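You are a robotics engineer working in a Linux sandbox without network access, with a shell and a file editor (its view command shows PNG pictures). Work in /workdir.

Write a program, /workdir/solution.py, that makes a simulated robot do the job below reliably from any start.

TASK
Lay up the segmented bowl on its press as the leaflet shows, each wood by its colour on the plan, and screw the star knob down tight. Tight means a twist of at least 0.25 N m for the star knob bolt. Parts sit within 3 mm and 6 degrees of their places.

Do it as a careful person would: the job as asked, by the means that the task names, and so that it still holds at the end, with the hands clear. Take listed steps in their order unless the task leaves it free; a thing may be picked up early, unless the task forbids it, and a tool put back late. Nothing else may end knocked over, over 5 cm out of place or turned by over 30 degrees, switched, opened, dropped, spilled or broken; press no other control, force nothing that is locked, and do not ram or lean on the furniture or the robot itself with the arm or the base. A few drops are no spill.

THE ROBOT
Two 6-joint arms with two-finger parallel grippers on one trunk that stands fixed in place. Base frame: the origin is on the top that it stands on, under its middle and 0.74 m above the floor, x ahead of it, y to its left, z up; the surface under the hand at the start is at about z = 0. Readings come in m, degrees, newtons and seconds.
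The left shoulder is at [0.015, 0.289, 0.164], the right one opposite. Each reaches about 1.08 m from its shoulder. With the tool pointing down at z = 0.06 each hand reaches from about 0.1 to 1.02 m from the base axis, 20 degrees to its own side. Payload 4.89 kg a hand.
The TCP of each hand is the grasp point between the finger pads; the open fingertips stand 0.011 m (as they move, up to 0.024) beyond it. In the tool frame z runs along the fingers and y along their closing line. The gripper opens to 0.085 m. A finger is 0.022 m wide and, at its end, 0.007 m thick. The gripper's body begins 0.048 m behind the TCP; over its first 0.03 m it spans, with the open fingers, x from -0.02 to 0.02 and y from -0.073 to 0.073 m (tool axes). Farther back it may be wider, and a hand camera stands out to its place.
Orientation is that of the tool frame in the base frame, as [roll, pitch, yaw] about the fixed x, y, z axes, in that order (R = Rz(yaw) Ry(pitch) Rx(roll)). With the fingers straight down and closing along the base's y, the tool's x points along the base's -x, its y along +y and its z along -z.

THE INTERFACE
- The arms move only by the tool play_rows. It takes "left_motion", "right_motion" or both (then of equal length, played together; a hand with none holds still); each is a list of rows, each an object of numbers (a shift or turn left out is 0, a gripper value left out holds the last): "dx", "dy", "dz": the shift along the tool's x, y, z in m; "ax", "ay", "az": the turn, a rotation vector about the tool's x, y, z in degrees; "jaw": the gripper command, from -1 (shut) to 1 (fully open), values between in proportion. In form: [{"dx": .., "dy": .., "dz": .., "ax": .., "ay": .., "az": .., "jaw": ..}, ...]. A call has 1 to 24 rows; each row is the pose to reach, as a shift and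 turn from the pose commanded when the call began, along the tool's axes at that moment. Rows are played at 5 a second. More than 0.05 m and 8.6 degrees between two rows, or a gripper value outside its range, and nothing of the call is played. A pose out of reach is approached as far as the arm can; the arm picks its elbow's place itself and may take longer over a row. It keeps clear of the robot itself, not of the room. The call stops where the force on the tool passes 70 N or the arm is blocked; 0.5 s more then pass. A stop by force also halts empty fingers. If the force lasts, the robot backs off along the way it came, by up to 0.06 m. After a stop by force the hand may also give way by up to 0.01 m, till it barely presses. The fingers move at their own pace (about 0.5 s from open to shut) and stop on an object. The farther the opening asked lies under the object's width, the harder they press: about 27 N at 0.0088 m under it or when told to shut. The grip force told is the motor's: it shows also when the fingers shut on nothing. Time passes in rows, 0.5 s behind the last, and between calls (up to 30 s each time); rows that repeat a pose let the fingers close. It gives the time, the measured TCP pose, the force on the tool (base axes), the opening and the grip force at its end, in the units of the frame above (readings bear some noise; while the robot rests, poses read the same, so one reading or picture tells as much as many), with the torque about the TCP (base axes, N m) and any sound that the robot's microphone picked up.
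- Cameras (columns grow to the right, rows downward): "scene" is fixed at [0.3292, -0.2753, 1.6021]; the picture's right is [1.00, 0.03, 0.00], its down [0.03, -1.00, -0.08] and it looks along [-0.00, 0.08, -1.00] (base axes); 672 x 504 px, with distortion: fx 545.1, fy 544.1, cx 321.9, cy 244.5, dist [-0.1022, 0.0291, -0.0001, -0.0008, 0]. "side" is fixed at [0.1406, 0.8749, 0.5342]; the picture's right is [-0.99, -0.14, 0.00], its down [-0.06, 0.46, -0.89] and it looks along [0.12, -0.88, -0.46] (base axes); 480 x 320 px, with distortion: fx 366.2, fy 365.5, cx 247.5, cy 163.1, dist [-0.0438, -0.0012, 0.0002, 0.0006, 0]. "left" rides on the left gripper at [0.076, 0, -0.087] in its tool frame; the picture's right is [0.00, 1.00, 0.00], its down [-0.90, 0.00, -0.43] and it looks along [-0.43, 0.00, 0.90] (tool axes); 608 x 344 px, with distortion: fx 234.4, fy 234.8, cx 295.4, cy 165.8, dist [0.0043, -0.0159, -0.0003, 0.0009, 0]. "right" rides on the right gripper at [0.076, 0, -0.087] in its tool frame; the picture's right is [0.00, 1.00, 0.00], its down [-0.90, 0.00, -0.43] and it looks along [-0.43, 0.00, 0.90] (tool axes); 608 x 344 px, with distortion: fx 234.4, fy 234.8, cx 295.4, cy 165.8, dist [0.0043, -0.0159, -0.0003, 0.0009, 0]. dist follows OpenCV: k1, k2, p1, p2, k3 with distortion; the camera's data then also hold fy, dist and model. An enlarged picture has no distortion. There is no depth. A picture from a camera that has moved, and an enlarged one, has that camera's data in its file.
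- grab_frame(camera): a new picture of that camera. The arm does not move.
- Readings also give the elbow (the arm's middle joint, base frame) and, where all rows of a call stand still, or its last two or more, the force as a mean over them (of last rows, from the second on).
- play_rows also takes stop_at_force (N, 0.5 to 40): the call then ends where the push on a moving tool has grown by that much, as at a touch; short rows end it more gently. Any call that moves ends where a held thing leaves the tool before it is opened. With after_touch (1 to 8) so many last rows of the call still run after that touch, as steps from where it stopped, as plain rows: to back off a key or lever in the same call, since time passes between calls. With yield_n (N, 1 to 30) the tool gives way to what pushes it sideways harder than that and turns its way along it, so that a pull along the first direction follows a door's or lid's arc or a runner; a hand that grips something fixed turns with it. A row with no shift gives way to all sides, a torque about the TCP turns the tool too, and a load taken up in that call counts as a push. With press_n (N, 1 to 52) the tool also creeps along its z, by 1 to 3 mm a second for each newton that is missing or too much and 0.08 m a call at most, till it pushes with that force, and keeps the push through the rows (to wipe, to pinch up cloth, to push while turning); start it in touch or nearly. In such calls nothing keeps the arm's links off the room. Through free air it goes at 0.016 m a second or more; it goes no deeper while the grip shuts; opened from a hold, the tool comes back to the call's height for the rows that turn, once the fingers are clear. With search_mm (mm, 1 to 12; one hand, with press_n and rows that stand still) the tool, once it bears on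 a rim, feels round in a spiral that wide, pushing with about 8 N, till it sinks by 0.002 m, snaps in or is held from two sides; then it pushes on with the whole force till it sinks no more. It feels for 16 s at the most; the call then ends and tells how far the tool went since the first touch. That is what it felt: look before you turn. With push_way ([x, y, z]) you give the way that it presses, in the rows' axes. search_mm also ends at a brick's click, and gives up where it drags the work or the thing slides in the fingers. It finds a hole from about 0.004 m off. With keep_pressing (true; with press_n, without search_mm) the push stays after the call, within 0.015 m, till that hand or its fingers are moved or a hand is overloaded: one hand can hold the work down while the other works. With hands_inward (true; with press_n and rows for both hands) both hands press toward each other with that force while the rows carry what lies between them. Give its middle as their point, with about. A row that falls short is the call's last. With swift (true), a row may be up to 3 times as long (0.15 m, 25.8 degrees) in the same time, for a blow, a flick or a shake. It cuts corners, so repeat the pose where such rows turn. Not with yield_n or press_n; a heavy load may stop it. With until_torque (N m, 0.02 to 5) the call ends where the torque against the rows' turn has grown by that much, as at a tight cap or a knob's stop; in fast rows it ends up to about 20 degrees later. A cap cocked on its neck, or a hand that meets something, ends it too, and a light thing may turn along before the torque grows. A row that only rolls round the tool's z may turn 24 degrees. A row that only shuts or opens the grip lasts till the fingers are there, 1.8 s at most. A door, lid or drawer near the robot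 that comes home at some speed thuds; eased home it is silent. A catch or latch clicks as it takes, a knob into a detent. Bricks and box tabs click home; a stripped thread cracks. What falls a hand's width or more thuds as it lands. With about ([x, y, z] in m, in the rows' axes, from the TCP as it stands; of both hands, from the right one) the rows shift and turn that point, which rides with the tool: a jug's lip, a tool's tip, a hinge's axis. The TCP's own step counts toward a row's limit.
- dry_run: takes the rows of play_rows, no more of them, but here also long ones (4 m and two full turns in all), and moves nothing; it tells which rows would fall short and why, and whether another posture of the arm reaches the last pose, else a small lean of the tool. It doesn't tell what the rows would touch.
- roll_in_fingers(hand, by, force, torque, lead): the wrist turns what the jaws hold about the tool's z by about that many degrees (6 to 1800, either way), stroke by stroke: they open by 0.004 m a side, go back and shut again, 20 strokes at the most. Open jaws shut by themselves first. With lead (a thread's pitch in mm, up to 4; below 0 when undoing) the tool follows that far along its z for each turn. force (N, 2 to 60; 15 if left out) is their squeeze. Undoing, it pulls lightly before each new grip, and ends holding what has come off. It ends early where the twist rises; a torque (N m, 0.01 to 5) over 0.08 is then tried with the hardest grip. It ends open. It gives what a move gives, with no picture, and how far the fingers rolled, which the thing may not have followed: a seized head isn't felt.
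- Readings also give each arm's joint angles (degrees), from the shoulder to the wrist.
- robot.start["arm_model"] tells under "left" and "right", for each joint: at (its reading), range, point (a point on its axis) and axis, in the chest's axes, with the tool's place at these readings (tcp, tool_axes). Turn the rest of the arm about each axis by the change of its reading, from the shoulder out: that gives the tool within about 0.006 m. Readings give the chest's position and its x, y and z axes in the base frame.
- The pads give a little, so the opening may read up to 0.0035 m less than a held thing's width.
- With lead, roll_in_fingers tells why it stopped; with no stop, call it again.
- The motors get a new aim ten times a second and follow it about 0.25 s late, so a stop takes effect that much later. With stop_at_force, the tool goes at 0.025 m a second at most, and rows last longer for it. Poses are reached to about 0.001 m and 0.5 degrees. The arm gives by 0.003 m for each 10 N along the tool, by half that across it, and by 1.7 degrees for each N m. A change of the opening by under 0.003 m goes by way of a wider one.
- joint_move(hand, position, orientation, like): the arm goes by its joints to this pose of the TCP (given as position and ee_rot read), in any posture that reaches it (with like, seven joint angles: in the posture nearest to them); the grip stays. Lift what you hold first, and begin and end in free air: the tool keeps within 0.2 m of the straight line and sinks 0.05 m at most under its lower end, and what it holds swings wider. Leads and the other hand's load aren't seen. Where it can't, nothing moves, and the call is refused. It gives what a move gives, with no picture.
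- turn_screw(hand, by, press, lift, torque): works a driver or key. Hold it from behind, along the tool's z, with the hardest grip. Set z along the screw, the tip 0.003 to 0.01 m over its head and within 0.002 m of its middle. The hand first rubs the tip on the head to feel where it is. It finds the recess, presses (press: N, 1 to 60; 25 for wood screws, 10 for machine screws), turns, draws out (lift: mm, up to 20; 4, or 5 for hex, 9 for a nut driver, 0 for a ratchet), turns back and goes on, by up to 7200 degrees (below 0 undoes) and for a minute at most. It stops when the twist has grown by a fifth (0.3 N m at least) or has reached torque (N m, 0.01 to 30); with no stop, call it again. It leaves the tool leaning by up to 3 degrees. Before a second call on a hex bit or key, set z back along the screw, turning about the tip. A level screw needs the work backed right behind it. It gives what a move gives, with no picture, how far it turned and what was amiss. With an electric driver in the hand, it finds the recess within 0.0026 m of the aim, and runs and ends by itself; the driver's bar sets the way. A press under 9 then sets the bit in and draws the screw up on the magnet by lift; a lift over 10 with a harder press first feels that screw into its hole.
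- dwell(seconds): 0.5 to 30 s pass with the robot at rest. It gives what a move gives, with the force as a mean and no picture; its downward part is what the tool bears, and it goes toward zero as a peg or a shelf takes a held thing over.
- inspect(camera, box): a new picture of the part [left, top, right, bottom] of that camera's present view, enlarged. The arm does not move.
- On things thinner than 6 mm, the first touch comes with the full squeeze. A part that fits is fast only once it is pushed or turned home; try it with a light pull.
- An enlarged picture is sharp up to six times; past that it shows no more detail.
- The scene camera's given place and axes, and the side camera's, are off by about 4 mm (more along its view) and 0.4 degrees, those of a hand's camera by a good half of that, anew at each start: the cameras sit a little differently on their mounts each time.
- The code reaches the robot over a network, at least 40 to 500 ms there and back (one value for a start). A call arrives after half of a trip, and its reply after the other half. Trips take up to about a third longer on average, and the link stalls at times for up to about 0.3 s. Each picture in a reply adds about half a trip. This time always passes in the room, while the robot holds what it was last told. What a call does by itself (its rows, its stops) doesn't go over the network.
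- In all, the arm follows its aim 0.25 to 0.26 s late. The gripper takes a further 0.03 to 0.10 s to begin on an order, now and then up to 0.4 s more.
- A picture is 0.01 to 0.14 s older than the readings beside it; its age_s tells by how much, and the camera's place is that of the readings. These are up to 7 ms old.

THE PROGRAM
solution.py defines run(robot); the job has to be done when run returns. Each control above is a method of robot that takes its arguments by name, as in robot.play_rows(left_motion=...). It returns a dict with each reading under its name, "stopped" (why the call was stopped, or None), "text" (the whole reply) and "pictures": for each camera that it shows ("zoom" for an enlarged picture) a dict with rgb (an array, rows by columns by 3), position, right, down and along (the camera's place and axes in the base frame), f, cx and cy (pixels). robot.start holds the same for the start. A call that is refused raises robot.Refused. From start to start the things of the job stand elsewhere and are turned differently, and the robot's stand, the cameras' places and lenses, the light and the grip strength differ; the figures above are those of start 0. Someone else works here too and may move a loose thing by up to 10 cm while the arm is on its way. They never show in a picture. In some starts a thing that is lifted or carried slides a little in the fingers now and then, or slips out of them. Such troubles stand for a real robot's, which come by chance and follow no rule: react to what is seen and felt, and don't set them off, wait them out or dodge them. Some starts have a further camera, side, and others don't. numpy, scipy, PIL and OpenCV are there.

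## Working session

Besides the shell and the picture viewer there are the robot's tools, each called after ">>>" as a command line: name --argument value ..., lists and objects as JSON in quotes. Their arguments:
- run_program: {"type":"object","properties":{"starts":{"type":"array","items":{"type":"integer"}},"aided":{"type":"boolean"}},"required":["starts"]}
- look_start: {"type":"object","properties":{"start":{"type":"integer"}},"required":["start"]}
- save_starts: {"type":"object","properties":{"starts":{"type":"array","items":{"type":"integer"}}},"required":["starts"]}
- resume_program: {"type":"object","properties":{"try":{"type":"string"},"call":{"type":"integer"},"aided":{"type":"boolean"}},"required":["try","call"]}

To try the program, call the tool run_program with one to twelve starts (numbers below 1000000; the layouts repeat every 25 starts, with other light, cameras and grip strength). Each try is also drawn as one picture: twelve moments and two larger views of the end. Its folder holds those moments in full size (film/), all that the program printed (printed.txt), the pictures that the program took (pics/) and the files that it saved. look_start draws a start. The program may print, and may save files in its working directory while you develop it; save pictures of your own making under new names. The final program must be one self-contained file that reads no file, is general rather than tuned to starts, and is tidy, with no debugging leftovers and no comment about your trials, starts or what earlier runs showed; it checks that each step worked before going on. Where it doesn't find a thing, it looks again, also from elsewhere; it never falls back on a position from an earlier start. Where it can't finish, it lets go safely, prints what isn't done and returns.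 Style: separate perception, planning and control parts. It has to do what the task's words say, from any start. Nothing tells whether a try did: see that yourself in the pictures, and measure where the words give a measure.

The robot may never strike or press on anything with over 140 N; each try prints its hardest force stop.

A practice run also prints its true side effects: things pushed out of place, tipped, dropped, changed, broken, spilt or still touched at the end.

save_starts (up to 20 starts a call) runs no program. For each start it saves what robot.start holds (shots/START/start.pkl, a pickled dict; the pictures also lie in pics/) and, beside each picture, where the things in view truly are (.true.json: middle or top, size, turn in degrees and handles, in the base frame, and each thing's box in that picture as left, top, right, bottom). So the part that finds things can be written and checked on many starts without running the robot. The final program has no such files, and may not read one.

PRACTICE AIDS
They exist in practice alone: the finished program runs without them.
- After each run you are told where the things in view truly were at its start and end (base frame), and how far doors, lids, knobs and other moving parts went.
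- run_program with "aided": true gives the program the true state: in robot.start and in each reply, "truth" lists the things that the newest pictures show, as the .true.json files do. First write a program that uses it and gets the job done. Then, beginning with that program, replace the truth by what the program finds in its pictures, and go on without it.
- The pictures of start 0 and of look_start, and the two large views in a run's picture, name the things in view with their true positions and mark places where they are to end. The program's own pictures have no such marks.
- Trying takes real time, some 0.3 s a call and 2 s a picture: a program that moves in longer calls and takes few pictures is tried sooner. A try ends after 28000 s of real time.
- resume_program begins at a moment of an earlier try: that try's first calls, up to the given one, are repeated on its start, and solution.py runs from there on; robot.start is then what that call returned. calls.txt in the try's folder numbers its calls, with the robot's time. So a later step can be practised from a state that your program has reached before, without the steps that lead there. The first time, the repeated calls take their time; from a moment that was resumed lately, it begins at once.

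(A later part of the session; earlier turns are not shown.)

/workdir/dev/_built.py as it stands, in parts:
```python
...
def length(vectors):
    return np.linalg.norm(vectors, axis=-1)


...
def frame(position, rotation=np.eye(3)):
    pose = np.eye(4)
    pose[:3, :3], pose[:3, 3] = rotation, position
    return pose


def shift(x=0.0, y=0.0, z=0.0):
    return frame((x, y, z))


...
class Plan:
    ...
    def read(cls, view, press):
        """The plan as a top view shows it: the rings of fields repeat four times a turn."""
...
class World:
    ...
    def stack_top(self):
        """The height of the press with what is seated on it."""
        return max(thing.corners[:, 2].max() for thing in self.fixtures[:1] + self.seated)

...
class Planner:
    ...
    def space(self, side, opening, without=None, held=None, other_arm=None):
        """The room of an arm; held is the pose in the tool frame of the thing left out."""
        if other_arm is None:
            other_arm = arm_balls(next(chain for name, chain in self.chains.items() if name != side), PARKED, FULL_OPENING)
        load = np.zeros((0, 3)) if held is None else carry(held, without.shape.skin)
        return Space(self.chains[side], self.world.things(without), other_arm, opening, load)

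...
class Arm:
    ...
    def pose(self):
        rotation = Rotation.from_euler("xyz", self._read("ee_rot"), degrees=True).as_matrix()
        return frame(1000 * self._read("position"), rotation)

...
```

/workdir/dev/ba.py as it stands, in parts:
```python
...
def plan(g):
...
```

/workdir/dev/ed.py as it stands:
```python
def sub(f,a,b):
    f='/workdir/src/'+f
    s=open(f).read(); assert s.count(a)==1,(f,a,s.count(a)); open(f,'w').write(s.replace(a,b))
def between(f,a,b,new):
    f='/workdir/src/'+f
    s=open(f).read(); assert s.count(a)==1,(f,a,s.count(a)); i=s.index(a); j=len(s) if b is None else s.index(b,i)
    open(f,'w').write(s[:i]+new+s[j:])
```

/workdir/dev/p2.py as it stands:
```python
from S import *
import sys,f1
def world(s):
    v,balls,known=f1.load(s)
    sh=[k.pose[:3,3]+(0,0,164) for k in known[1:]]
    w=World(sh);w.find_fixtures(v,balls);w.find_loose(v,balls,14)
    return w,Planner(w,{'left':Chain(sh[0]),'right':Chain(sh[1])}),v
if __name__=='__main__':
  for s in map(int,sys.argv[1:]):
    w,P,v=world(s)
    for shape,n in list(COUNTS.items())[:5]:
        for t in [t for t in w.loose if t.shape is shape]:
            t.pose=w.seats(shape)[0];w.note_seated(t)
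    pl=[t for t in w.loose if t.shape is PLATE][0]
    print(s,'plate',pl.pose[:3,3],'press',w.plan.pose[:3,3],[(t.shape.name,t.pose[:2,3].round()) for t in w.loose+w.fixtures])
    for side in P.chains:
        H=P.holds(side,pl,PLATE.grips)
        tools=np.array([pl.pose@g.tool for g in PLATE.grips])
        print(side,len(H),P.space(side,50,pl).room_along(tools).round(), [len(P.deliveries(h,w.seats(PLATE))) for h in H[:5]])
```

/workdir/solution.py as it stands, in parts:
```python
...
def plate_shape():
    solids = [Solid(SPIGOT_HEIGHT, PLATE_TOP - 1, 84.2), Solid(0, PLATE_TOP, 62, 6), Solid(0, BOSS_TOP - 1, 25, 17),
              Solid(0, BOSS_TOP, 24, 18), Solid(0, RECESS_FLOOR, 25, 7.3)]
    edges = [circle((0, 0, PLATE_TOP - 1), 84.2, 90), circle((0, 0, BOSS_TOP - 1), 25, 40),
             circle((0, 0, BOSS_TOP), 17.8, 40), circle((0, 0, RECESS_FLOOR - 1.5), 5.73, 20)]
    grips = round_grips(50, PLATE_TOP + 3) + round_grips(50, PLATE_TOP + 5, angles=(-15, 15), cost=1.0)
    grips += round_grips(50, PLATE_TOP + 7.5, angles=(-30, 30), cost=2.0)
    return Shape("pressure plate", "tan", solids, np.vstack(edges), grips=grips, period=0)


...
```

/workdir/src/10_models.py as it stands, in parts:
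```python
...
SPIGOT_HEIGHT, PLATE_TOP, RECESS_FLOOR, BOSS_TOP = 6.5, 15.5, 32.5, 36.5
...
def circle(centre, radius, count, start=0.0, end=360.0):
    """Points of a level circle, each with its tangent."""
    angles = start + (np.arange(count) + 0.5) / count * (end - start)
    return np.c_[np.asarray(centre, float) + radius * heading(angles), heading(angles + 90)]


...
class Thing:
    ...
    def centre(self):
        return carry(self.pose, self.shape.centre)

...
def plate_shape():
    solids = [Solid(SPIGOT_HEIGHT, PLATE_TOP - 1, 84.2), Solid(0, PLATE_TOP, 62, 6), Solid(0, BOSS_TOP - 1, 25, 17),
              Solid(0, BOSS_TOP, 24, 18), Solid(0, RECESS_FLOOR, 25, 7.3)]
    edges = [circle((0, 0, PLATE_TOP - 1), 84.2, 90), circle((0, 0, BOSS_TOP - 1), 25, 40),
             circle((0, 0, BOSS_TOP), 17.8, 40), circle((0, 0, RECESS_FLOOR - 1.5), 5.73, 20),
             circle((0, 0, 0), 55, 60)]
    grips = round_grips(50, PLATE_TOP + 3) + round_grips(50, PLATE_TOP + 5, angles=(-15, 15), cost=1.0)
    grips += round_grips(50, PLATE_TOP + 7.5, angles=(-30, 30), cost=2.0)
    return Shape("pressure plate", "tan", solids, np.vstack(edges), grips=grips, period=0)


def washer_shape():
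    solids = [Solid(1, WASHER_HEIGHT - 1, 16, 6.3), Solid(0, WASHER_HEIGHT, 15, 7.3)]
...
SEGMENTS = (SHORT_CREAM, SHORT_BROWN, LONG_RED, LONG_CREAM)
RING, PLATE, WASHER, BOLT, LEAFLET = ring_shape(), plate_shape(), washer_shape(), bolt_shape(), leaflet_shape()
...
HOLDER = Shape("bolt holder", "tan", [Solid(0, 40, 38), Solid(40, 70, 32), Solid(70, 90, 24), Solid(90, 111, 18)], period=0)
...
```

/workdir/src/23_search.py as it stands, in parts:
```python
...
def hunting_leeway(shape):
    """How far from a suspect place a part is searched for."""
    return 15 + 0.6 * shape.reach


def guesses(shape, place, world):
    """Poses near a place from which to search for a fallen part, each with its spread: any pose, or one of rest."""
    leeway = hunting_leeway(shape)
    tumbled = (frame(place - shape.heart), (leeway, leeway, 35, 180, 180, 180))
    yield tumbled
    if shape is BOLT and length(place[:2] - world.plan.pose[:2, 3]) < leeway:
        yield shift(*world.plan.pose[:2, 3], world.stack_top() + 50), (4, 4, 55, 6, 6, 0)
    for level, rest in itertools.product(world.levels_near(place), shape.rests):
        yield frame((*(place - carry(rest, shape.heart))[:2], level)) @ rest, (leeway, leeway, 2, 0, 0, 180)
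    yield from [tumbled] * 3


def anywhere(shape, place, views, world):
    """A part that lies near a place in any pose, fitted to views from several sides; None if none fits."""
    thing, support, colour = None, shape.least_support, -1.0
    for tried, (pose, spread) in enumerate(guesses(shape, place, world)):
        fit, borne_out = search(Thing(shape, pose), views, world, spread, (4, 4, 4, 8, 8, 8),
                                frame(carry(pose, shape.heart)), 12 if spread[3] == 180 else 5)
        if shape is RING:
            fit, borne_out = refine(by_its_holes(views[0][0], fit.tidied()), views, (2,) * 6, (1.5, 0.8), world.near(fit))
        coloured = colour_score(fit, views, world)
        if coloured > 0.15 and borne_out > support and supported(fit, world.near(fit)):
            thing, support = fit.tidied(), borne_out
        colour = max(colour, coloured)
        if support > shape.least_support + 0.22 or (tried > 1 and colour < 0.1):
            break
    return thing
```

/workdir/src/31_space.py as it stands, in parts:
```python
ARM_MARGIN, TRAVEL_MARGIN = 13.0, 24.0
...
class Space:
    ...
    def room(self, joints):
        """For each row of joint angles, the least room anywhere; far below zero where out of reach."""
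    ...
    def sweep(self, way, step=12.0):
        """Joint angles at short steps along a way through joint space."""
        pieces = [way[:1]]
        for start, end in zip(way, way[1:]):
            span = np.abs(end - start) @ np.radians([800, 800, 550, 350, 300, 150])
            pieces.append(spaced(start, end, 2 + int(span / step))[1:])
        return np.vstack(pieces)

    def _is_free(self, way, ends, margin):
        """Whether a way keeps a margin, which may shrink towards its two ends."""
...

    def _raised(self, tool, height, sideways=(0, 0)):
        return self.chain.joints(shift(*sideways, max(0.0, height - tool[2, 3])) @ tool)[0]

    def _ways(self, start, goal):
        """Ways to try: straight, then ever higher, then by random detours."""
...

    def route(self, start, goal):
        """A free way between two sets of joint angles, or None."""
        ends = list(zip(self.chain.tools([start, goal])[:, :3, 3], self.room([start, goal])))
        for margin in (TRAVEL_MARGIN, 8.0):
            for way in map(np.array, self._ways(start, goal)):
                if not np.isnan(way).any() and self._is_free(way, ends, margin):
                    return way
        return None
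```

```bash
cd /workdir/dev; cat > e.py <<'E'
from ed import *
sub('10_models.py','''circle((0, 0, RECESS_FLOOR - 1.5), 5.73, 20),
             circle((0, 0, 0), 55, 60)]''','''circle((0, 0, RECESS_FLOOR - 1.5), 5.73, 20)]''')
sub('23_search.py','''    leeway = hunting_leeway(shape)
    tumbled = (frame(place - shape.heart), (leeway, leeway, 35, 180, 180, 180))
    yield tumbled
    if shape is BOLT and length(place[:2] - world.plan.pose[:2, 3]) < leeway:
        yield shift(*world.plan.pose[:2, 3], world.stack_top() + 50), (4, 4, 55, 6, 6, 0)
''','''    leeway, tilt = hunting_leeway(shape), 50 if shape in (RING, PLATE) else 180
    tumbled = (frame(place - shape.heart), (leeway, leeway, 35, tilt, tilt, tilt))
    yield tumbled
    if shape is BOLT and length(place[:2] - world.plan.pose[:2, 3]) < leeway:
        for height in (20, 80):
            yield shift(*world.plan.pose[:2, 3], world.stack_top() + height), (20, 20, 25, 10, 10, 0)
''')
sub('23_search.py','12 if spread[3] == 180 else 5','12 if spread[3] else 5')
sub('23_search.py','coloured > 0.15','coloured > 0.25')
sub('23_search.py','tried > 1 and','tried > 2 and')
E
python e.py; export OMP_NUM_THREADS=1 OPENBLAS_NUM_THREADS=1; sed -i 's/Pool(6)/Pool(2)/' q20.py; python q20.py 022_start17 88 022_start18 173 022_start16 119 120 128; sed -i 's/\[:2\]:/[2:3]:/' q21.py; python q21.py 022_start16 120; tail -1 ../runs/022_start16/truth.txt | cut -c1-300;  grep -o "{[^{]*star knob[^}]*}" ../runs/022_start16/truth.txt | tail -1 | cut -c1-350
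```

```text
022_start17 88 pressure plate 32s [ 397.71 -352.62   66.34] lean 44 sup 0.66 col 0.72 -> True True w50 c3.3 lean 0 z82 2s
022_start18 173 pressure plate 31s [ 429.58 -195.01   58.74] lean 35 sup 0.79 col 0.84 -> True True w50 c3.0 lean 0 z82 2s
022_start16 119 star knob bolt 55s [366.96 -53.16 170.84] lean 15 sup 0.73 col 0.68 -> True True w52.6 c2.5 lean 0 z128 1s
022_start16 120 star knob bolt 48s [366.64 -53.1  171.49] lean 14 sup 0.69 col 0.64 -> True True w52.6 c2.6 lean 0 z128 1s
022_start16 128 star knob bolt 45s None
022_start16 120 [382.55 -50.   142.  ] [('bolt holder', array([ 326., -253.,   56.]))]
   [366.92 -53.87 171.94] 13 -> [366.62 -53.1  171.45] 15 0.71 0.63 z 107 [('pressure plate', 1), ('washer', -2)]
   [365.53 -54.87 170.97] 12 -> [366.63 -53.12 171.58] 14 0.71 0.63 z 107 [('pressure plate', 1), ('washer', -1)]
   [363.55 -51.96 171.45] 10 -> [366.61 -53.11 171.53] 14 0.71 0.64 z 107 [('pressure plate', 1), ('washer', -2)]
   [361.51 -51.44 172.77] 9 -> [366.6  -53.09 171.55] 14 0.71 0.64 z 107 [('pressure plate', 1), ('washer', -2)]
   [369.03 -58.06 173.09] 15 -> [367.41 -54.14 171.48] 15 0.57 0.64 z 108 [('pressure plate', -2), ('washer', -1)]

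1588 [{'name': 'short cream segment', 'centre': [0.38, 0.008, 0.047], 'size': [0.059, 0.028, 0.031], 'yaw': 1.0, 'tilt': 0, 'foot_top_z': [0.032, 0.063]}, {'name': 'short brown segment', 'centre': [0.421, -0.091, 0.047], 'size': [0.059, 0.028, 0.031], 'yaw': -136.0, 'tilt': 0, 'foot_top_z': [0.032, 
```

```bash
cd /workdir/dev; cat > e.py <<'E'
from ed import *
sub('10_models.py','grips=grips, period=0)\n\n\ndef washer','grips=grips, period=0, least_support=0.6)\n\n\ndef washer')
sub('31_space.py','''    def _raised(''','''    def _leads_over_holder(self, way):
        tools = self.chain.tools(self.sweep(way, 30.0))
        load = self.load @ tools[:, :3, :3].swapaxes(1, 2) + tools[:, None, :3, 3]
        return any(np.any(length(load[..., :2] - thing.centre[:2]) < 36) for thing in self.things if thing.shape is HOLDER)

    def _raised(''')
between('31_space.py','    def route',None,'''    def route(self, start, goal):
        """A free way between two sets of joint angles, or None. If it can, a load goes round the tall holder."""
        ends = list(zip(self.chain.tools([start, goal])[:, :3, 3], self.room([start, goal])))
        for margin, wary in ((TRAVEL_MARGIN, len(self.load) > 0), (TRAVEL_MARGIN / 2, False), (5.0, False)):
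            for way in map(np.array, self._ways(start, goal)):
                if np.isnan(way).any() or (wary and self._leads_over_holder(way)):
                    continue
                if self._is_free(way, ends, margin):
                    return way
        return None
''')
E
python e.py; export OMP_NUM_THREADS=1 OPENBLAS_NUM_THREADS=1; python - <<'E'
s=open('p4.py').read()
s=s.replace("        Q[sd]=j\n","        if r is not None and load is not None:\n            sp=P.space(sd,opening,load,held);T=ch.tools(sp.sweep(r));L_=length(np.diff(T[:,:3,3],axis=0)).sum()\n            if load.shape not in SEGMENTS: out.append(f'<{len(r)} {L_:.0f} z{T[:,2,3].max():.0f}'+(' OVER' if sp._leads_over_holder(r) else '')+'>')\n        Q[sd]=j\n")
open('p4.py','w').write(s)
E
(python p4.py 0 2 3 4 5 7 > o1.txt 2>&1 &  python p4.py 9 10 11 12 15 19 > o2.txt 2>&1; wait); cat o1.txt o2.txt | sed 's/\([lr][0-9]* \)\{5,\}/.. /g'
```

```text
0 36 [] r3 r4 r4 r4[short cream segment w28] .. <4 429 z147> r4 <5 1017 z360> r6 <4 265 z187> r5 <4 569 z320> 0.86
2 31 [] .. r6[short brown segment w59] .. <4 326 z147> r4 <5 905 z360> r6 <4 260 z187> r9 <4 630 z320> 0.89
3 29 [] .. <4 372 z147> r4 <5 946 z360> r6 <2 301 z187> r5 <4 538 z320> 0.89
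4 37 [] r3 r4 r4 r4[short cream segment w28] r4 r4 r4 r4 r5[short brown segment w28] .. <2 366 z159> l3 <5 839 z348> l6 <4 235 z187> l7 <4 543 z320> 0.89
5 36 [] r4 r4 r4 r5[short cream segment w28] .. <2 297 z150> l4 <5 1149 z328> l6 <2 314 z187> r9[star knob bolt w10] <4 349 z167 OVER> r8 <4 473 z274> 0.89
7 32 [] .. <2 364 z156> l6 <4 972 z374> l6 <4 290 z187> l6 <4 531 z320> 0.89
9 31 [] .. <2 303 z151> l3 <4 462 z184 OVER> l6 <2 340 z187> l7 <4 574 z399> 0.88
10 28 [] .. <2 281 z148> l3 <5 775 z339> l6 <4 257 z187> l7 <4 647 z320> 0.89
11 75 [] r3 r3 r3 l5[short cream segment w28] r5 r4 r4 r4 r6[short brown segment w59] .. <2 284 z150> l3 <5 1118 z325> l6 <2 301 z187> l5 <4 548 z321> NOROUTE(right side) NOROUTE(right sidepark) 0.89
12 27 [] .. <2 294 z151> r2 <4 515 z166> r6 <2 238 z187> l7 <4 735 z399> 0.88
15 46 [] l3 l4 l5 r5[short cream segment w28] .. <4 390 z147> r3 <2 548 z166> l9[washer w32] <2 30 z90> l9 <2 366 z189> l9[star knob bolt w10] <5 1037 z241> l8 <5 625 z334> 0.89
19 27 [] r3 r3 r5 r4[short cream segment w28] .. <4 306 z157> l4 <5 1124 z327> l6 <2 264 z187> r7 <4 521 z320> 0.88
```

```bash
cd /workdir; ls; ls dev; wc -l src/*.py; cat src/31_space.py
```

```text
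dev
pics
runs
shots
solution.py
src
start0
L.py
S.py
V.py
_built.py
a.png
b.png
ba.py
build.py
c.png
cal1.pkl
cal2.pkl
d.png
e.py
e1.py
e2.py
e3.py
ed.py
f1.py
g1.py
g2.py
geo.py
hooks.py
kin0.py
lay.py
lc.png
lg.sh
lib0.py
lr.png
m0.png
m1.png
m1.py
m2.png
m2.py
m3.png
m3.py
m4.py
m5.png
m5.py
m6.py
m7.png
m7.py
mont.py
o1.txt
o2.txt
p1.py
p2.py
p3.py
p4.py
q1.py
q10.py
q11.py
q12.py
q13.py
q14.py
q15.py
q16.py
q17.py
q18.py
q19.py
q2.py
q20.py
q21.py
q3.py
q4.py
q5.py
q6.py
q7.py
q8.py
q9.py
r1.py
r_016_start0.png
r_016_start5.png
r_016_start7.png
res.py
sb.png
sc.png
sheet.py
show.py
t0.py
t1.py
t2.py
t3.py
t4.py
t5.py
t6.py
t7.py
t_survey.py
v1.py
v2.py
   158 src/00_geometry.py
   262 src/10_models.py
    82 src/20_picture.py
   223 src/21_edges.py
   154 src/22_finder.py
   161 src/23_search.py
   161 src/24_world.py
    81 src/30_kinematics.py
   132 src/31_space.py
   197 src/32_transfer.py
   166 src/40_control.py
   449 src/50_job.py
  2226 total


ARM_MARGIN, TRAVEL_MARGIN = 13.0, 24.0
# the robot itself keeps this far from the other arm, from the bases and from its own upper arm
KEEP_OUT = np.array([12.0, 22.0, 28.0])
PARKED = np.array([-160.0, 15.0, 65.0, 80.0, 90.0, 0.0])


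def as_balls(limbs, names):
    """Some limbs as centres (poses x balls x 3) and radii."""
    chosen = [limbs[name] for name in names]
    return (np.concatenate([centres for centres, _ in chosen], 1),
            np.concatenate([np.full(centres.shape[1], radius) for centres, radius in chosen]))


def arm_balls(chain, joints, opening):
    """A whole arm as rows of (x, y, z, radius)."""
    limbs, hand = chain.limbs(joints), hand_balls(opening)
    centres, radii = as_balls(limbs, limbs)
    return np.vstack([np.c_[centres[0], radii], np.c_[carry(chain.tools(joints)[0], hand[:, :3]), hand[:, 3]]])


def between_balls(centres, radii, others, other_radii):
    """For each pose, the least room between two sets of balls."""
    squares = (np.sum(centres**2, -1)[:, :, None] + np.sum(others**2, -1)[:, None]
               - 2 * centres @ others.swapaxes(1, 2))
    return np.min(np.sqrt(np.maximum(squares, 0)) - radii[:, None] - other_radii, (1, 2))


def room_to_things(centres, radii, things, horizon=40.0):
    """For each pose, the least room between balls and things, up to the horizon."""
    room = np.full(len(centres), horizon)
    lowest = centres[..., 2] - radii
    for thing in things:
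        poses, balls = np.nonzero(lowest < thing.corners[:, 2].max() + horizon)
        points = centres[poses, balls]
        near = length(points - thing.centre) < thing.shape.reach + radii[balls] + horizon
        if near.any():
            np.minimum.at(room, poses[near], thing.distance(points[near]) - radii[balls[near]])
    return room


@dataclass
class Space:
    """The room that one arm has, with its fingers at an opening and perhaps a load between them."""
    chain: Chain
    things: list
    other_arm: np.ndarray
    opening: float
    load: np.ndarray = field(default_factory=lambda: np.zeros((0, 3)))

    def room(self, joints):
        """For each row of joint angles, the least room anywhere; far below zero where out of reach."""
        joints = np.atleast_2d(joints)
        room = np.full(len(joints), -99.0)
        valid = ~np.isnan(joints[:, 0])
        if valid.any():
            room[valid] = self._room(joints[valid])
        return room

    def _room(self, joints):
        tools, limbs = self.chain.tools(joints), self.chain.limbs(joints)
        balls = np.vstack([hand_balls(self.opening), np.c_[self.load, np.full(len(self.load), 2.0)]])
        hand = balls[:, :3] @ tools[:, :3, :3].swapaxes(1, 2) + tools[:, None, :3, 3]
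        shoulder, shoulder_radii = as_balls(limbs, ("shoulder",))
        arm, arm_radii = as_balls(limbs, ("upper arm", "elbow", "forearm", "wrist 1", "wrist 2", "wrist 3"))
        centres, radii = np.concatenate([hand, arm], 1), np.r_[balls[:, 3], arm_radii + ARM_MARGIN]
        bases = [thing for thing in self.things if thing.shape is ARM_BASE]
        rest = [thing for thing in self.things if thing.shape is not ARM_BASE]
        wrist, wrist_radii = as_balls(limbs, ("wrist 2", "wrist 3"))
        front, front_radii = np.concatenate([hand, wrist], 1), np.r_[balls[:, 3], wrist_radii]
        robot = np.c_[np.minimum(between_balls(centres, radii, self.other_arm[None, :, :3], self.other_arm[:, 3]),
                                 between_balls(hand, balls[:, 3], *as_balls(limbs, ("forearm",)))),
                      room_to_things(front, front_radii, bases, 70.0),
                      between_balls(front, front_radii, *as_balls(limbs, ("shoulder", "upper arm")))]
        table = np.min(centres[..., 2] - radii, 1)
        # The shoulder only turns on the spot, so any room at all is enough for it.
        turning = 8 * room_to_things(shoulder, shoulder_radii - 8, rest)
        return np.min([room_to_things(centres, radii, rest), turning, 2 * (robot - KEEP_OUT).min(1), table + 1], 0)

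    def room_along(self, tools):
        return self.room(self.chain.joints(tools))

    def sweep(self, way, step=12.0):
        """Joint angles at short steps along a way through joint space."""
        pieces = [way[:1]]
        for start, end in zip(way, way[1:]):
            span = np.abs(end - start) @ np.radians([800, 800, 550, 350, 300, 150])
            pieces.append(spaced(start, end, 2 + int(span / step))[1:])
        return np.vstack(pieces)

    def _is_free(self, way, ends, margin):
        """Whether a way keeps a margin, which may shrink towards its two ends."""
        for step in (80.0, 14.0):
            joints = self.sweep(way, step)
            places = self.chain.tools(joints)[:, :3, 3]
            needed = np.min([room - 2 + 0.2 * length(places - place) for place, room in ends], 0)
            if np.any(self.room(joints) < np.minimum(needed, margin)):
                return False
        return True

    def _leads_over_holder(self, way):
        tools = self.chain.tools(self.sweep(way, 30.0))
        load = self.load @ tools[:, :3, :3].swapaxes(1, 2) + tools[:, None, :3, 3]
        return any(np.any(length(load[..., :2] - thing.centre[:2]) < 36) for thing in self.things if thing.shape is HOLDER)

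    def _raised(self, tool, height, sideways=(0, 0)):
        return self.chain.joints(shift(*sideways, max(0.0, height - tool[2, 3])) @ tool)[0]

    def _ways(self, start, goal):
        """Ways to try: straight, then ever higher, then by random detours."""
        first, last = self.chain.tools([start, goal])
        yield [start, goal]
        for height in (130, 165, 200, 250, 320, 400):
            yield [start, self._raised(first, height), self._raised(last, height), goal]
        chance = np.random.default_rng(0)
        for attempt in range(500):
            ends = [self._raised(tool, chance.uniform(120, 400), chance.normal(0, 50, 2)) for tool in (first, last)]
            middle = (ends[0] + ends[1]) / 2 + chance.normal(0, (15, 15, 15, 0, 0, 40))
            middle[3] += middle[1] + middle[2] - (ends[0] + ends[1])[1:3].sum() / 2
            yield [start, ends[0], *[np.clip(middle, JOINT_LOW, JOINT_HIGH)] * (attempt % 2), ends[1], goal]

    def route(self, start, goal):
        """A free way between two sets of joint angles, or None. If it can, a load goes round the tall holder."""
        ends = list(zip(self.chain.tools([start, goal])[:, :3, 3], self.room([start, goal])))
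        for margin, wary in ((TRAVEL_MARGIN, len(self.load) > 0), (TRAVEL_MARGIN / 2, False), (5.0, False)):
            for way in map(np.array, self._ways(start, goal)):
                if np.isnan(way).any() or (wary and self._leads_over_holder(way)):
                    continue
                if self._is_free(way, ends, margin):
                    return way
        return None
```

```bash
cd /workdir; cat src/50_job.py
```

```text
# ======================================================================================
# The job
# ======================================================================================

# yaw and tilt of the tool, and its distance from the middle of the plan
CALIBRATION_VIEWS = ((0, 0, 130), (90, 20, 100), (180, 0, 110), (-90, -15, 170), (-150, 20, 150), (45, -20, 100))
# how far above its seat each part first engages; the bolt's thread keeps it above its own
ENGAGEMENT = {PLATE: SPIGOT_HEIGHT, WASHER: BOSS_TOP - RECESS_FLOOR, BOLT: SHAFT_LENGTH + 4}
# places of the table at which a hand's camera looks for a missing part
LOOKOUTS = [(x, y, 0.0) for y in (-430, 0, 430) for x in (200, 520)]
TIGHT_TWIST = 0.5
MOST_TROUBLES_IN_A_ROW, MOST_STEPS = 8, 80


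class Job:
    """The steps of the work. load is the part in the working hand and held its pose in the tool
    frame; at_stake is the part being dealt with, whose place is in doubt after a trouble."""

    def __init__(self, robot):
        self.link = Link(robot)
        self.arms = {side: Arm(self.link, side) for side in ("left", "right")}
        self.world = World([arm.chain.shoulder for arm in self.arms.values()])
        self.planner = Planner(self.world, {side: arm.chain for side, arm in self.arms.items()})
        self.scene_error = np.eye(4)
        self.working = None
        self.load = self.held = self.at_stake = None
        self.ready = self.tight = False

    @property
    def arm(self):
        return self.arms[self.working]

    def other(self, arm):
        return next(other for other in self.arms.values() if other is not arm)

    @property
    def balls(self):
        return np.vstack([arm.balls for arm in self.arms.values()])

    # ---- Getting about

    def go(self, arm, goal, opening=None):
        """Brings an arm through free air to joint angles, or to a tool pose."""
        joints = goal if goal.ndim == 1 else arm.chain.joints(goal)[0]
        if np.isnan(joints).any():
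            raise Trouble(f"a pose is out of the {arm.side} arm's reach")
        load, held = (self.load, self.held) if arm.side == self.working else (None, None)
        space = self.planner.space(arm.side, max(arm.opening, opening or 0), load, held, self.other(arm).balls)
        arm.travel(space, joints, opening)

    def reaches(self, arm, tool):
        """Tries to bring an empty, open hand to a pose to look from; returns whether it got there."""
        try:
            self.go(arm, tool, FULL_OPENING)
        except Trouble as trouble:
            print(f"a view is left out: {trouble}")
            return False
        return True

    def feel_to(self, tool, force=8.0):
        """Moves the working hand slowly to a pose at which it should meet nothing."""
        stopped = self.arm.move(tool, stop_at_force=force)
        if stopped or apart(self.arm.pose, tool)[0] > 6:
            raise Trouble(f"the {self.working} hand did not get to its place: {stopped or 'it fell short'}")

    def park(self):
        for arm in self.arms.values():
            if np.abs(arm.joints - PARKED).max() > 4:
                self.go(arm, PARKED)
        self.working = None

    def call_up(self, side):
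        """Lets an arm work, with the other one out of its way."""
        if self.working != side:
            self.park()
        self.working = side

    # ---- Looking

    def overview(self):
        """A top view of the whole table from the scene camera, and the robot's balls."""
        self.park()
        tiles = [tile.placed(self.scene_error @ tile.pose) for tile in self.link.tiles("scene", 3)]
        return top_view(tiles, (-110, 860), (-810, 710), 1.0), self.balls

    def calibrate(self, plan):
        """Measures the plan with the working hand's camera, and with it how that camera is mounted."""
        arm, views = self.arm, []
        middle = plan.pose[:3, 3] + PLAN_HEIGHT * UP
        tools = np.array([frame(middle) @ turn("z", yaw) @ turn("y", tilt) @ DOWN @ shift(z=-distance)
                          for yaw, tilt, distance in CALIBRATION_VIEWS])
        tools = tools[self.planner.space(arm.side, FULL_OPENING).room_along(tools) > TRAVEL_MARGIN]
        for tool in tools[np.argsort(arm.chain.joints(tools)[:, 5])]:
            if self.reaches(arm, tool):
                views.append(arm.look(circle(middle, PRESS_RADIUS, 16)[:, :3], 20))
        things = self.world.things()
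        plan = fit_plan(plan, views, things, np.zeros(6), (18, 10, 5))[0]
        plan, error, support = fit_plan(plan, views, things, (4, 4, 4, 0.5, 0.5, 0.5), (7, 4, 2, 1))
        if len(views) < 3 or support < 0.6:
            raise Trouble(f"the {arm.side} camera does not make out the plan")
        arm.camera_error, arm.table_tint = arm.camera_error @ error, self.world.table_tint(views)
        return plan

    def get_ready(self):
        """Finds everything, and makes the three cameras agree on where the press is."""
        view, balls = self.overview()
        self.world.find_fixtures(view, balls)
        self.world.find_loose(view, balls, 18)
        plans = []
        for side in ("right", "left"):
            self.call_up(side)
            plans.append(self.calibrate(self.world.plan))
        pose = plans[0].pose @ from_twist(to_twist(inverse(plans[0].pose) @ plans[1].pose) / 2)
        correction = pose @ inverse(self.world.plan.pose)
        self.scene_error, view = correction @ self.scene_error, view.placed(correction @ view.pose)
        self.world.find_fixtures(view, balls)
        self.world.plan.pose = pose
        self.world.find_loose(view, balls, 8)
        self.ready = True
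        self.hunt((view, balls), [])

    def look_at(self, place, distance, count, border):
        """Views of a place and a border round it from different sides, as far as a hand gets there."""
        side, tools = self.planner.viewpoints(place, distance, count)
        for tool in tools:
            self.call_up(side)
            if self.reaches(self.arm, tool):
                yield self.arm.look(place[None], border)[0], self.balls

    def suspects(self, overview, leads):
        """Places at which a missing part may lie: seen from above, last known, or seen from a hand."""
        yield from self.world.odd_places(overview)
        yield from map(self.world.resting_place, leads)
        for lookout in leads + LOOKOUTS:
            for view in self.look_at(np.array(lookout), 220, 2, 1000):
                yield from self.world.odd_places(view)

    def hunt(self, overview, leads):
        """Looks closely at one suspect place after another, until no part is missing."""
        suspects, visited = self.suspects(overview, leads), []
        while self.world.missing() and len(visited) < 14 and (place := next(suspects, None)) is not None:
            if all(length(place - other) > 20 for other in visited):
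                visited.append(place)
                largest = max(self.world.missing(), key=lambda shape: shape.reach)
                views = list(self.look_at(place, 70 + largest.reach, 3, 2 * largest.reach + hunting_leeway(largest)))
                for shape in self.world.missing() if views else ():
                    thing = anywhere(shape, place, views, self.world)
                    print("   hunt", shape.name, place, len(views), thing and (thing.centre, lean(thing.pose))) #DEV
                    if thing is not None:
                        self.world.note_found(thing)

    def survey(self):
        """Finds the loose things afresh; where the part at stake was, only a close look counts."""
        overview, leads = self.overview(), []
        if self.at_stake in self.world.loose:
            self.world.loose.remove(self.at_stake)
            leads.append(self.at_stake.centre)
        self.at_stake = None
        self.world.find_loose(*overview, 8)
        for lead in leads:
            self.world.forget_near(lead)
        self.hunt(overview, leads)

    def measure(self, thing, doubt):
        """Brings the pose of a thing that rests up to date, from where the hand is."""
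        pose = at_rest(thing, self.arm.look(thing.corners, doubt + 6), self.world, doubt)
        if pose is None:
            raise Trouble(f"the {thing.shape.name} is not where it was")
        thing.pose = pose

    def check_load(self):
        self.load.pose = self.arm.pose @ self.held
        if not self.arm.holds_something:
            raise Trouble(f"the {self.load.shape.name} has slipped out of the fingers")

    def side_views(self):
        """The load as the idle hand sees it along the line of the pads: one view, or none."""
        helper, views = self.other(self.arm), []
        for tool in self.planner.crosswise(helper.side, self.load.centre, self.arm.pose[:3, 1], self.arm.balls)[:9:2]:
            if self.reaches(helper, tool):
                views.append((helper.look(self.load.corners, 20)[0], self.balls))
                break
        self.go(helper, PARKED)
        return views

    def measure_load(self, from_two_sides=False):
        """Brings the pose of the thing in the hand up to date."""
        self.check_load()
        views = self.side_views() if from_two_sides else []
        thing, tool = self.load, self.arm.pose
        pose = in_hand(thing, [*views, self.arm.look(thing.corners, 14)], self.world, tool)
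        if pose is None:
            raise Trouble(f"the {thing.shape.name} is not seen in the hand")
        thing.pose, self.held = pose, inverse(tool) @ pose

    # ---- Handling

    def pick(self, transfer):
        arm, thing, grip = self.arm, transfer.thing, transfer.grip
        self.go(arm, thing.pose @ grip.tool @ shift(z=-HOVER), transfer.opening)
        for back, doubt in ((32.0, 6.0), (0.0, 1.5)):
            self.measure(thing, doubt)
            tool = thing.pose @ grip.tool
            self.feel_to(tool @ shift(z=-back))
            arm.settle(tool @ shift(z=-back), 0.8, 2)
        arm.set_opening(0)
        if not -5.5 < arm.opening - grip.width < 4:
            arm.set_opening(transfer.opening)
            raise Trouble(f"the fingers did not close on the {thing.shape.name}")
        self.load, self.held = thing, inverse(grip.tool)
        lifted = shift(z=max(10.0, self.rise_off_press())) @ tool
        if arm.play(straight(tool, lifted, 12, ROW_SWING) + straight(lifted, lifted @ shift(z=10 - HOVER), 30, ROW_SWING)):
            raise Trouble(f"the {thing.shape.name} was not lifted")

    def rise_off_press(self):
        """How far the load has to go straight up to be clear of the press."""
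        self.load.pose = self.arm.pose @ self.held
        return max(0.0, self.world.stack_top() + 12 - self.load.corners[:, 2].min()) * self.world.over_press(self.load)

    def release(self):
        """Lets go of the load where it is and draws the hand back."""
        arm, thing = self.arm, self.load
        thing.pose = arm.pose @ self.held
        arm.set_opening(arm.opening + 11)
        self.load = self.held = None
        arm.move(arm.pose @ shift(z=-HOVER))

    def tool_for(self, pose):
        return pose @ inverse(self.held)

    def set_down(self, target):
        """Sets the load down on the table."""
        self.go(self.arm, self.tool_for(shift(z=45) @ target))
        with contextlib.suppress(Trouble):
            self.measure_load()
        self.check_load()
        self.arm.move(self.tool_for(shift(z=-4) @ target), stop_at_force=4)
        self.release()

    def line_up(self, seat, height):
        """Brings the load from its waiting height to one just above its seat; wedges come in from outside."""
        if self.load.shape in SEGMENTS:
            self.feel_to(self.tool_for(seat @ shift(0, 3, 35)))
            self.feel_to(self.tool_for(seat @ shift(0, 3, height + 1)))
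        self.feel_to(self.tool_for(seat @ shift(z=height)))

    def lower(self, seat, search):
        """Lowers the load onto its seat; returns whether it got there."""
        arm, shape = self.arm, self.load.shape
        slack = THREAD_TRAVEL + 1.5 if shape is BOLT else 1.6

        def height():
            return (arm.pose @ self.held)[2, 3] - seat[2, 3]

        if shape is BOLT:
            through_plate = seat @ shift(z=SHAFT_LENGTH - WASHER_HEIGHT - RECESS_FLOOR - 5)
            seat = frame((*self.world.plan.pose[:2, 3], seat[2, 3]), seat[:3, :3])
            ways = [through_plate, seat @ shift(z=25), seat @ shift(z=-2)]
        else:
            ways = [seat @ shift(z=-2.5)]
        for pose in ways:
            stopped = arm.move(self.tool_for(pose), 12, stop_at_force=10)
            self.check_load()
            if stopped and "force" not in stopped:
                raise Trouble(f"lowering the {shape.name}: {stopped}")
            if stopped and height() > slack:
                caught_at = height()
                arm.push_down(15, **({"search_mm": 3} if search else {}))
                if height() > caught_at - 2:
                    break
        print("lowered", to_twist(inverse(seat) @ arm.pose @ self.held)) #DEV
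        return height() < slack

    def seat(self, seat):
        """Fits the load onto the press and checks that it sits there."""
        thing, shape = self.load, self.load.shape
        self.go(self.arm, self.tool_for(shift(z=waiting_height(shape)) @ seat))
        self.measure_load()
        if shape not in (*SEGMENTS, RING):
            seat = seat @ turn("z", to_twist(inverse(seat) @ thing.pose)[5])
        entry = ENGAGEMENT.get(shape, DOWEL_HEIGHT) + 3
        self.line_up(seat, entry)
        for attempt in range(3):
            self.measure_load(from_two_sides=shape is BOLT)
            self.arm.settle(self.tool_for(seat @ shift(z=entry)), 0.5)
            if self.lower(seat, attempt > 0):
                break
            self.arm.move(shift(z=entry + seat[2, 3] - (self.arm.pose @ self.held)[2, 3]) @ self.arm.pose, 12)
        else:
            raise Trouble(f"the {shape.name} does not go onto its seat")
        self.release()
        if shape is not BOLT:
            self.measure(thing, 3.0)
            print("SEATED", to_twist(inverse(seat) @ thing.pose)) #DEV
            if not thing.sits_at(seat):
                raise Trouble(f"the {shape.name} does not sit in its place")
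        self.world.note_seated(thing)

    def transfer_next(self, shape):
        self.at_stake = next((thing for thing in self.world.loose if thing.shape is shape and not thing.at_ease), None)
        transfer, final = self.planner.next_transfer(shape, self.working)
        print("==", transfer.thing.shape.name, transfer.side, final, transfer.thing.pose[:3, 3], transfer.gap, round(transfer.cost, 1), round(lean(transfer.thing.pose @ transfer.grip.tool @ DOWN)), transfer.grip.width) #DEV
        self.at_stake = transfer.thing
        self.call_up(transfer.side)
        self.planner.failed.append((transfer.side, transfer.thing.pose @ transfer.grip.tool))
        self.pick(transfer)
        if final:
            self.seat(transfer.target)
        else:
            self.set_down(transfer.target)
        self.planner.failed.pop()
        self.at_stake = None

    # ---- The star knob

    def over_knob(self, height):
        """The working hand's pose, set upright on the press's axis with the TCP at a height."""
        return flat(*self.world.plan.pose[:2, 3], height, bearing(-self.arm.pose[:3, 0])) @ DOWN

    def feel_knob(self):
        """Touches the knob with shut fingers; returns how far its collar stands above the washer."""
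        down_top = self.world.on_press(WASHER).pose[2, 3] + WASHER_HEIGHT + KNOB_TOP
        above = self.over_knob(down_top + 50)
        self.feel_to(above)
        self.arm.set_opening(0)
        self.arm.move(self.over_knob(down_top + fingertip(0) - 10), stop_at_force=4)
        gap = self.arm.pose[2, 3] - fingertip(0) - down_top
        self.arm.move(above)
        return gap, down_top

    def twist_tight(self):
        """Turns on in small steps until the twist, which chatters, is high enough on average."""
        twists = []
        while len(twists) < 30 and self.arm.joints[5] < JOINT_HIGH[5]:
            self.arm.roll(2, 2)
            twists.append(self.arm.torque[2])
            if len(twists) >= 5 and np.mean(twists[-5:]) > TIGHT_TWIST:
                print("twists", np.array(twists)) #DEV
                return True
        print("twists not", np.array(twists)) #DEV
        return False

    def tighten(self):
        self.call_up("right")
        arm, bolt = self.arm, self.world.on_press(BOLT)
        tools = np.array([flat(*bolt.pose[:2, 3], bolt.pose[2, 3] + 100, yaw) @ DOWN for yaw in range(0, 360, 15)])
        self.go(arm, tools[np.nanargmin(np.abs(arm.chain.joints(tools)[:, 5]))])
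        gap, down_top = self.feel_knob()
        print("knob gap", gap) #DEV
        if not -7 < gap < THREAD_TRAVEL + 6:
            self.world.note_loose(bolt)
            self.at_stake = bolt
            raise Trouble("the star knob is not where it should stand")
        width, turned = 2 * KNOB_RADIUS, 0.0
        arm.set_opening(width + 12)
        for _ in range(12):
            arm.roll(-150 - arm.joints[5], 23.5)
            grip = self.over_knob(down_top + max(0.0, gap - THREAD_PITCH * turned / 360) - 15 + fingertip(width))
            self.feel_to(grip)
            arm.settle(grip, 0.5)
            arm.close_gently(width)
            if not width - 6 < arm.opening < width + 4:
                raise Trouble("the fingers did not close on the star knob")
            start = arm.joints[5]
            resists = arm.roll(120, 8, until_torque=0.2) or arm.roll(120, 8, until_torque=0.2)
            tight = resists and self.twist_tight()
            turned += arm.joints[5] - start
            arm.set_opening(width + 12)
            if tight:
                break
        gap = self.feel_knob()[0]
        print("turned", turned, "knob gap", gap) #DEV
        if not tight or gap > 2.5:
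            raise Trouble(f"the star knob is not down tight; its collar stands {gap:.1f} mm above the washer")
        self.tight = True

    # ---- The whole

    def put_load_away(self):
        """Sets the load down on a free place of the table or, where there is no way to one, right below."""
        arm, thing = self.arm, self.load
        arm.move(shift(z=self.rise_off_press()) @ arm.pose, 12)
        hold = Transfer(arm.side, thing, Grip(inverse(self.held), arm.opening, 0.0, False), 5.0, 0.0)
        options = self.planner.onto_table(thing, [hold])
        if options:
            self.set_down(options[0].target)
        else:
            arm.move(shift(z=-5 - thing.corners[:, 2].min()) @ arm.pose, stop_at_force=4)
            self.release()

    def free_hand(self):
        """Empties the working hand and draws it back."""
        if self.load is not None:
            self.load.pose = self.arm.pose @ self.held
            if self.arm.holds_something:
                self.put_load_away()
            else:
                self.load.pose = frame(self.world.resting_place(self.load.centre) - self.load.centre) @ self.load.pose
            self.load = self.held = None
        if self.working is not None:
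            if self.arm.holds_something:
                self.arm.set_opening(self.arm.opening + 11)
            if self.arm.pose[2, 3] < 200:
                self.arm.move(self.arm.pose @ shift(z=-45), stop_at_force=15)

    def take_step(self, after_trouble):
        """Does the next piece of work in the leaflet's order."""
        if after_trouble:
            self.free_hand()
        if not self.ready:
            self.get_ready()
            return
        if after_trouble:
            self.survey()
        if self.world.unseated():
            self.transfer_next(self.world.unseated()[0])
        else:
            self.tighten()

    def finish(self):
        """Lets go, takes the hands out of the way and says how the job stands."""
        for step in (self.free_hand, self.park):
            try:
                step()
            except Trouble as trouble:
                print(f"trouble: {trouble}")
        for shape in self.world.unseated():
            print(f"not done: {COUNTS[shape] - self.world.count(shape)} x {shape.name} not on the press")
        print("done: the bowl is laid up and the star knob is tight" if self.tight
              else "not done: the star knob is not tight")

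    def carry_out(self):
        troubles = 0
        for _ in range(MOST_STEPS):
            try:
                self.take_step(troubles > 0)
                troubles = 0
            except Trouble as trouble:
                print(f"trouble: {trouble}")
                troubles += 1
            if self.tight or troubles > MOST_TROUBLES_IN_A_ROW:
                break
        self.finish()


def run(robot):
    Job(robot).carry_out()
```

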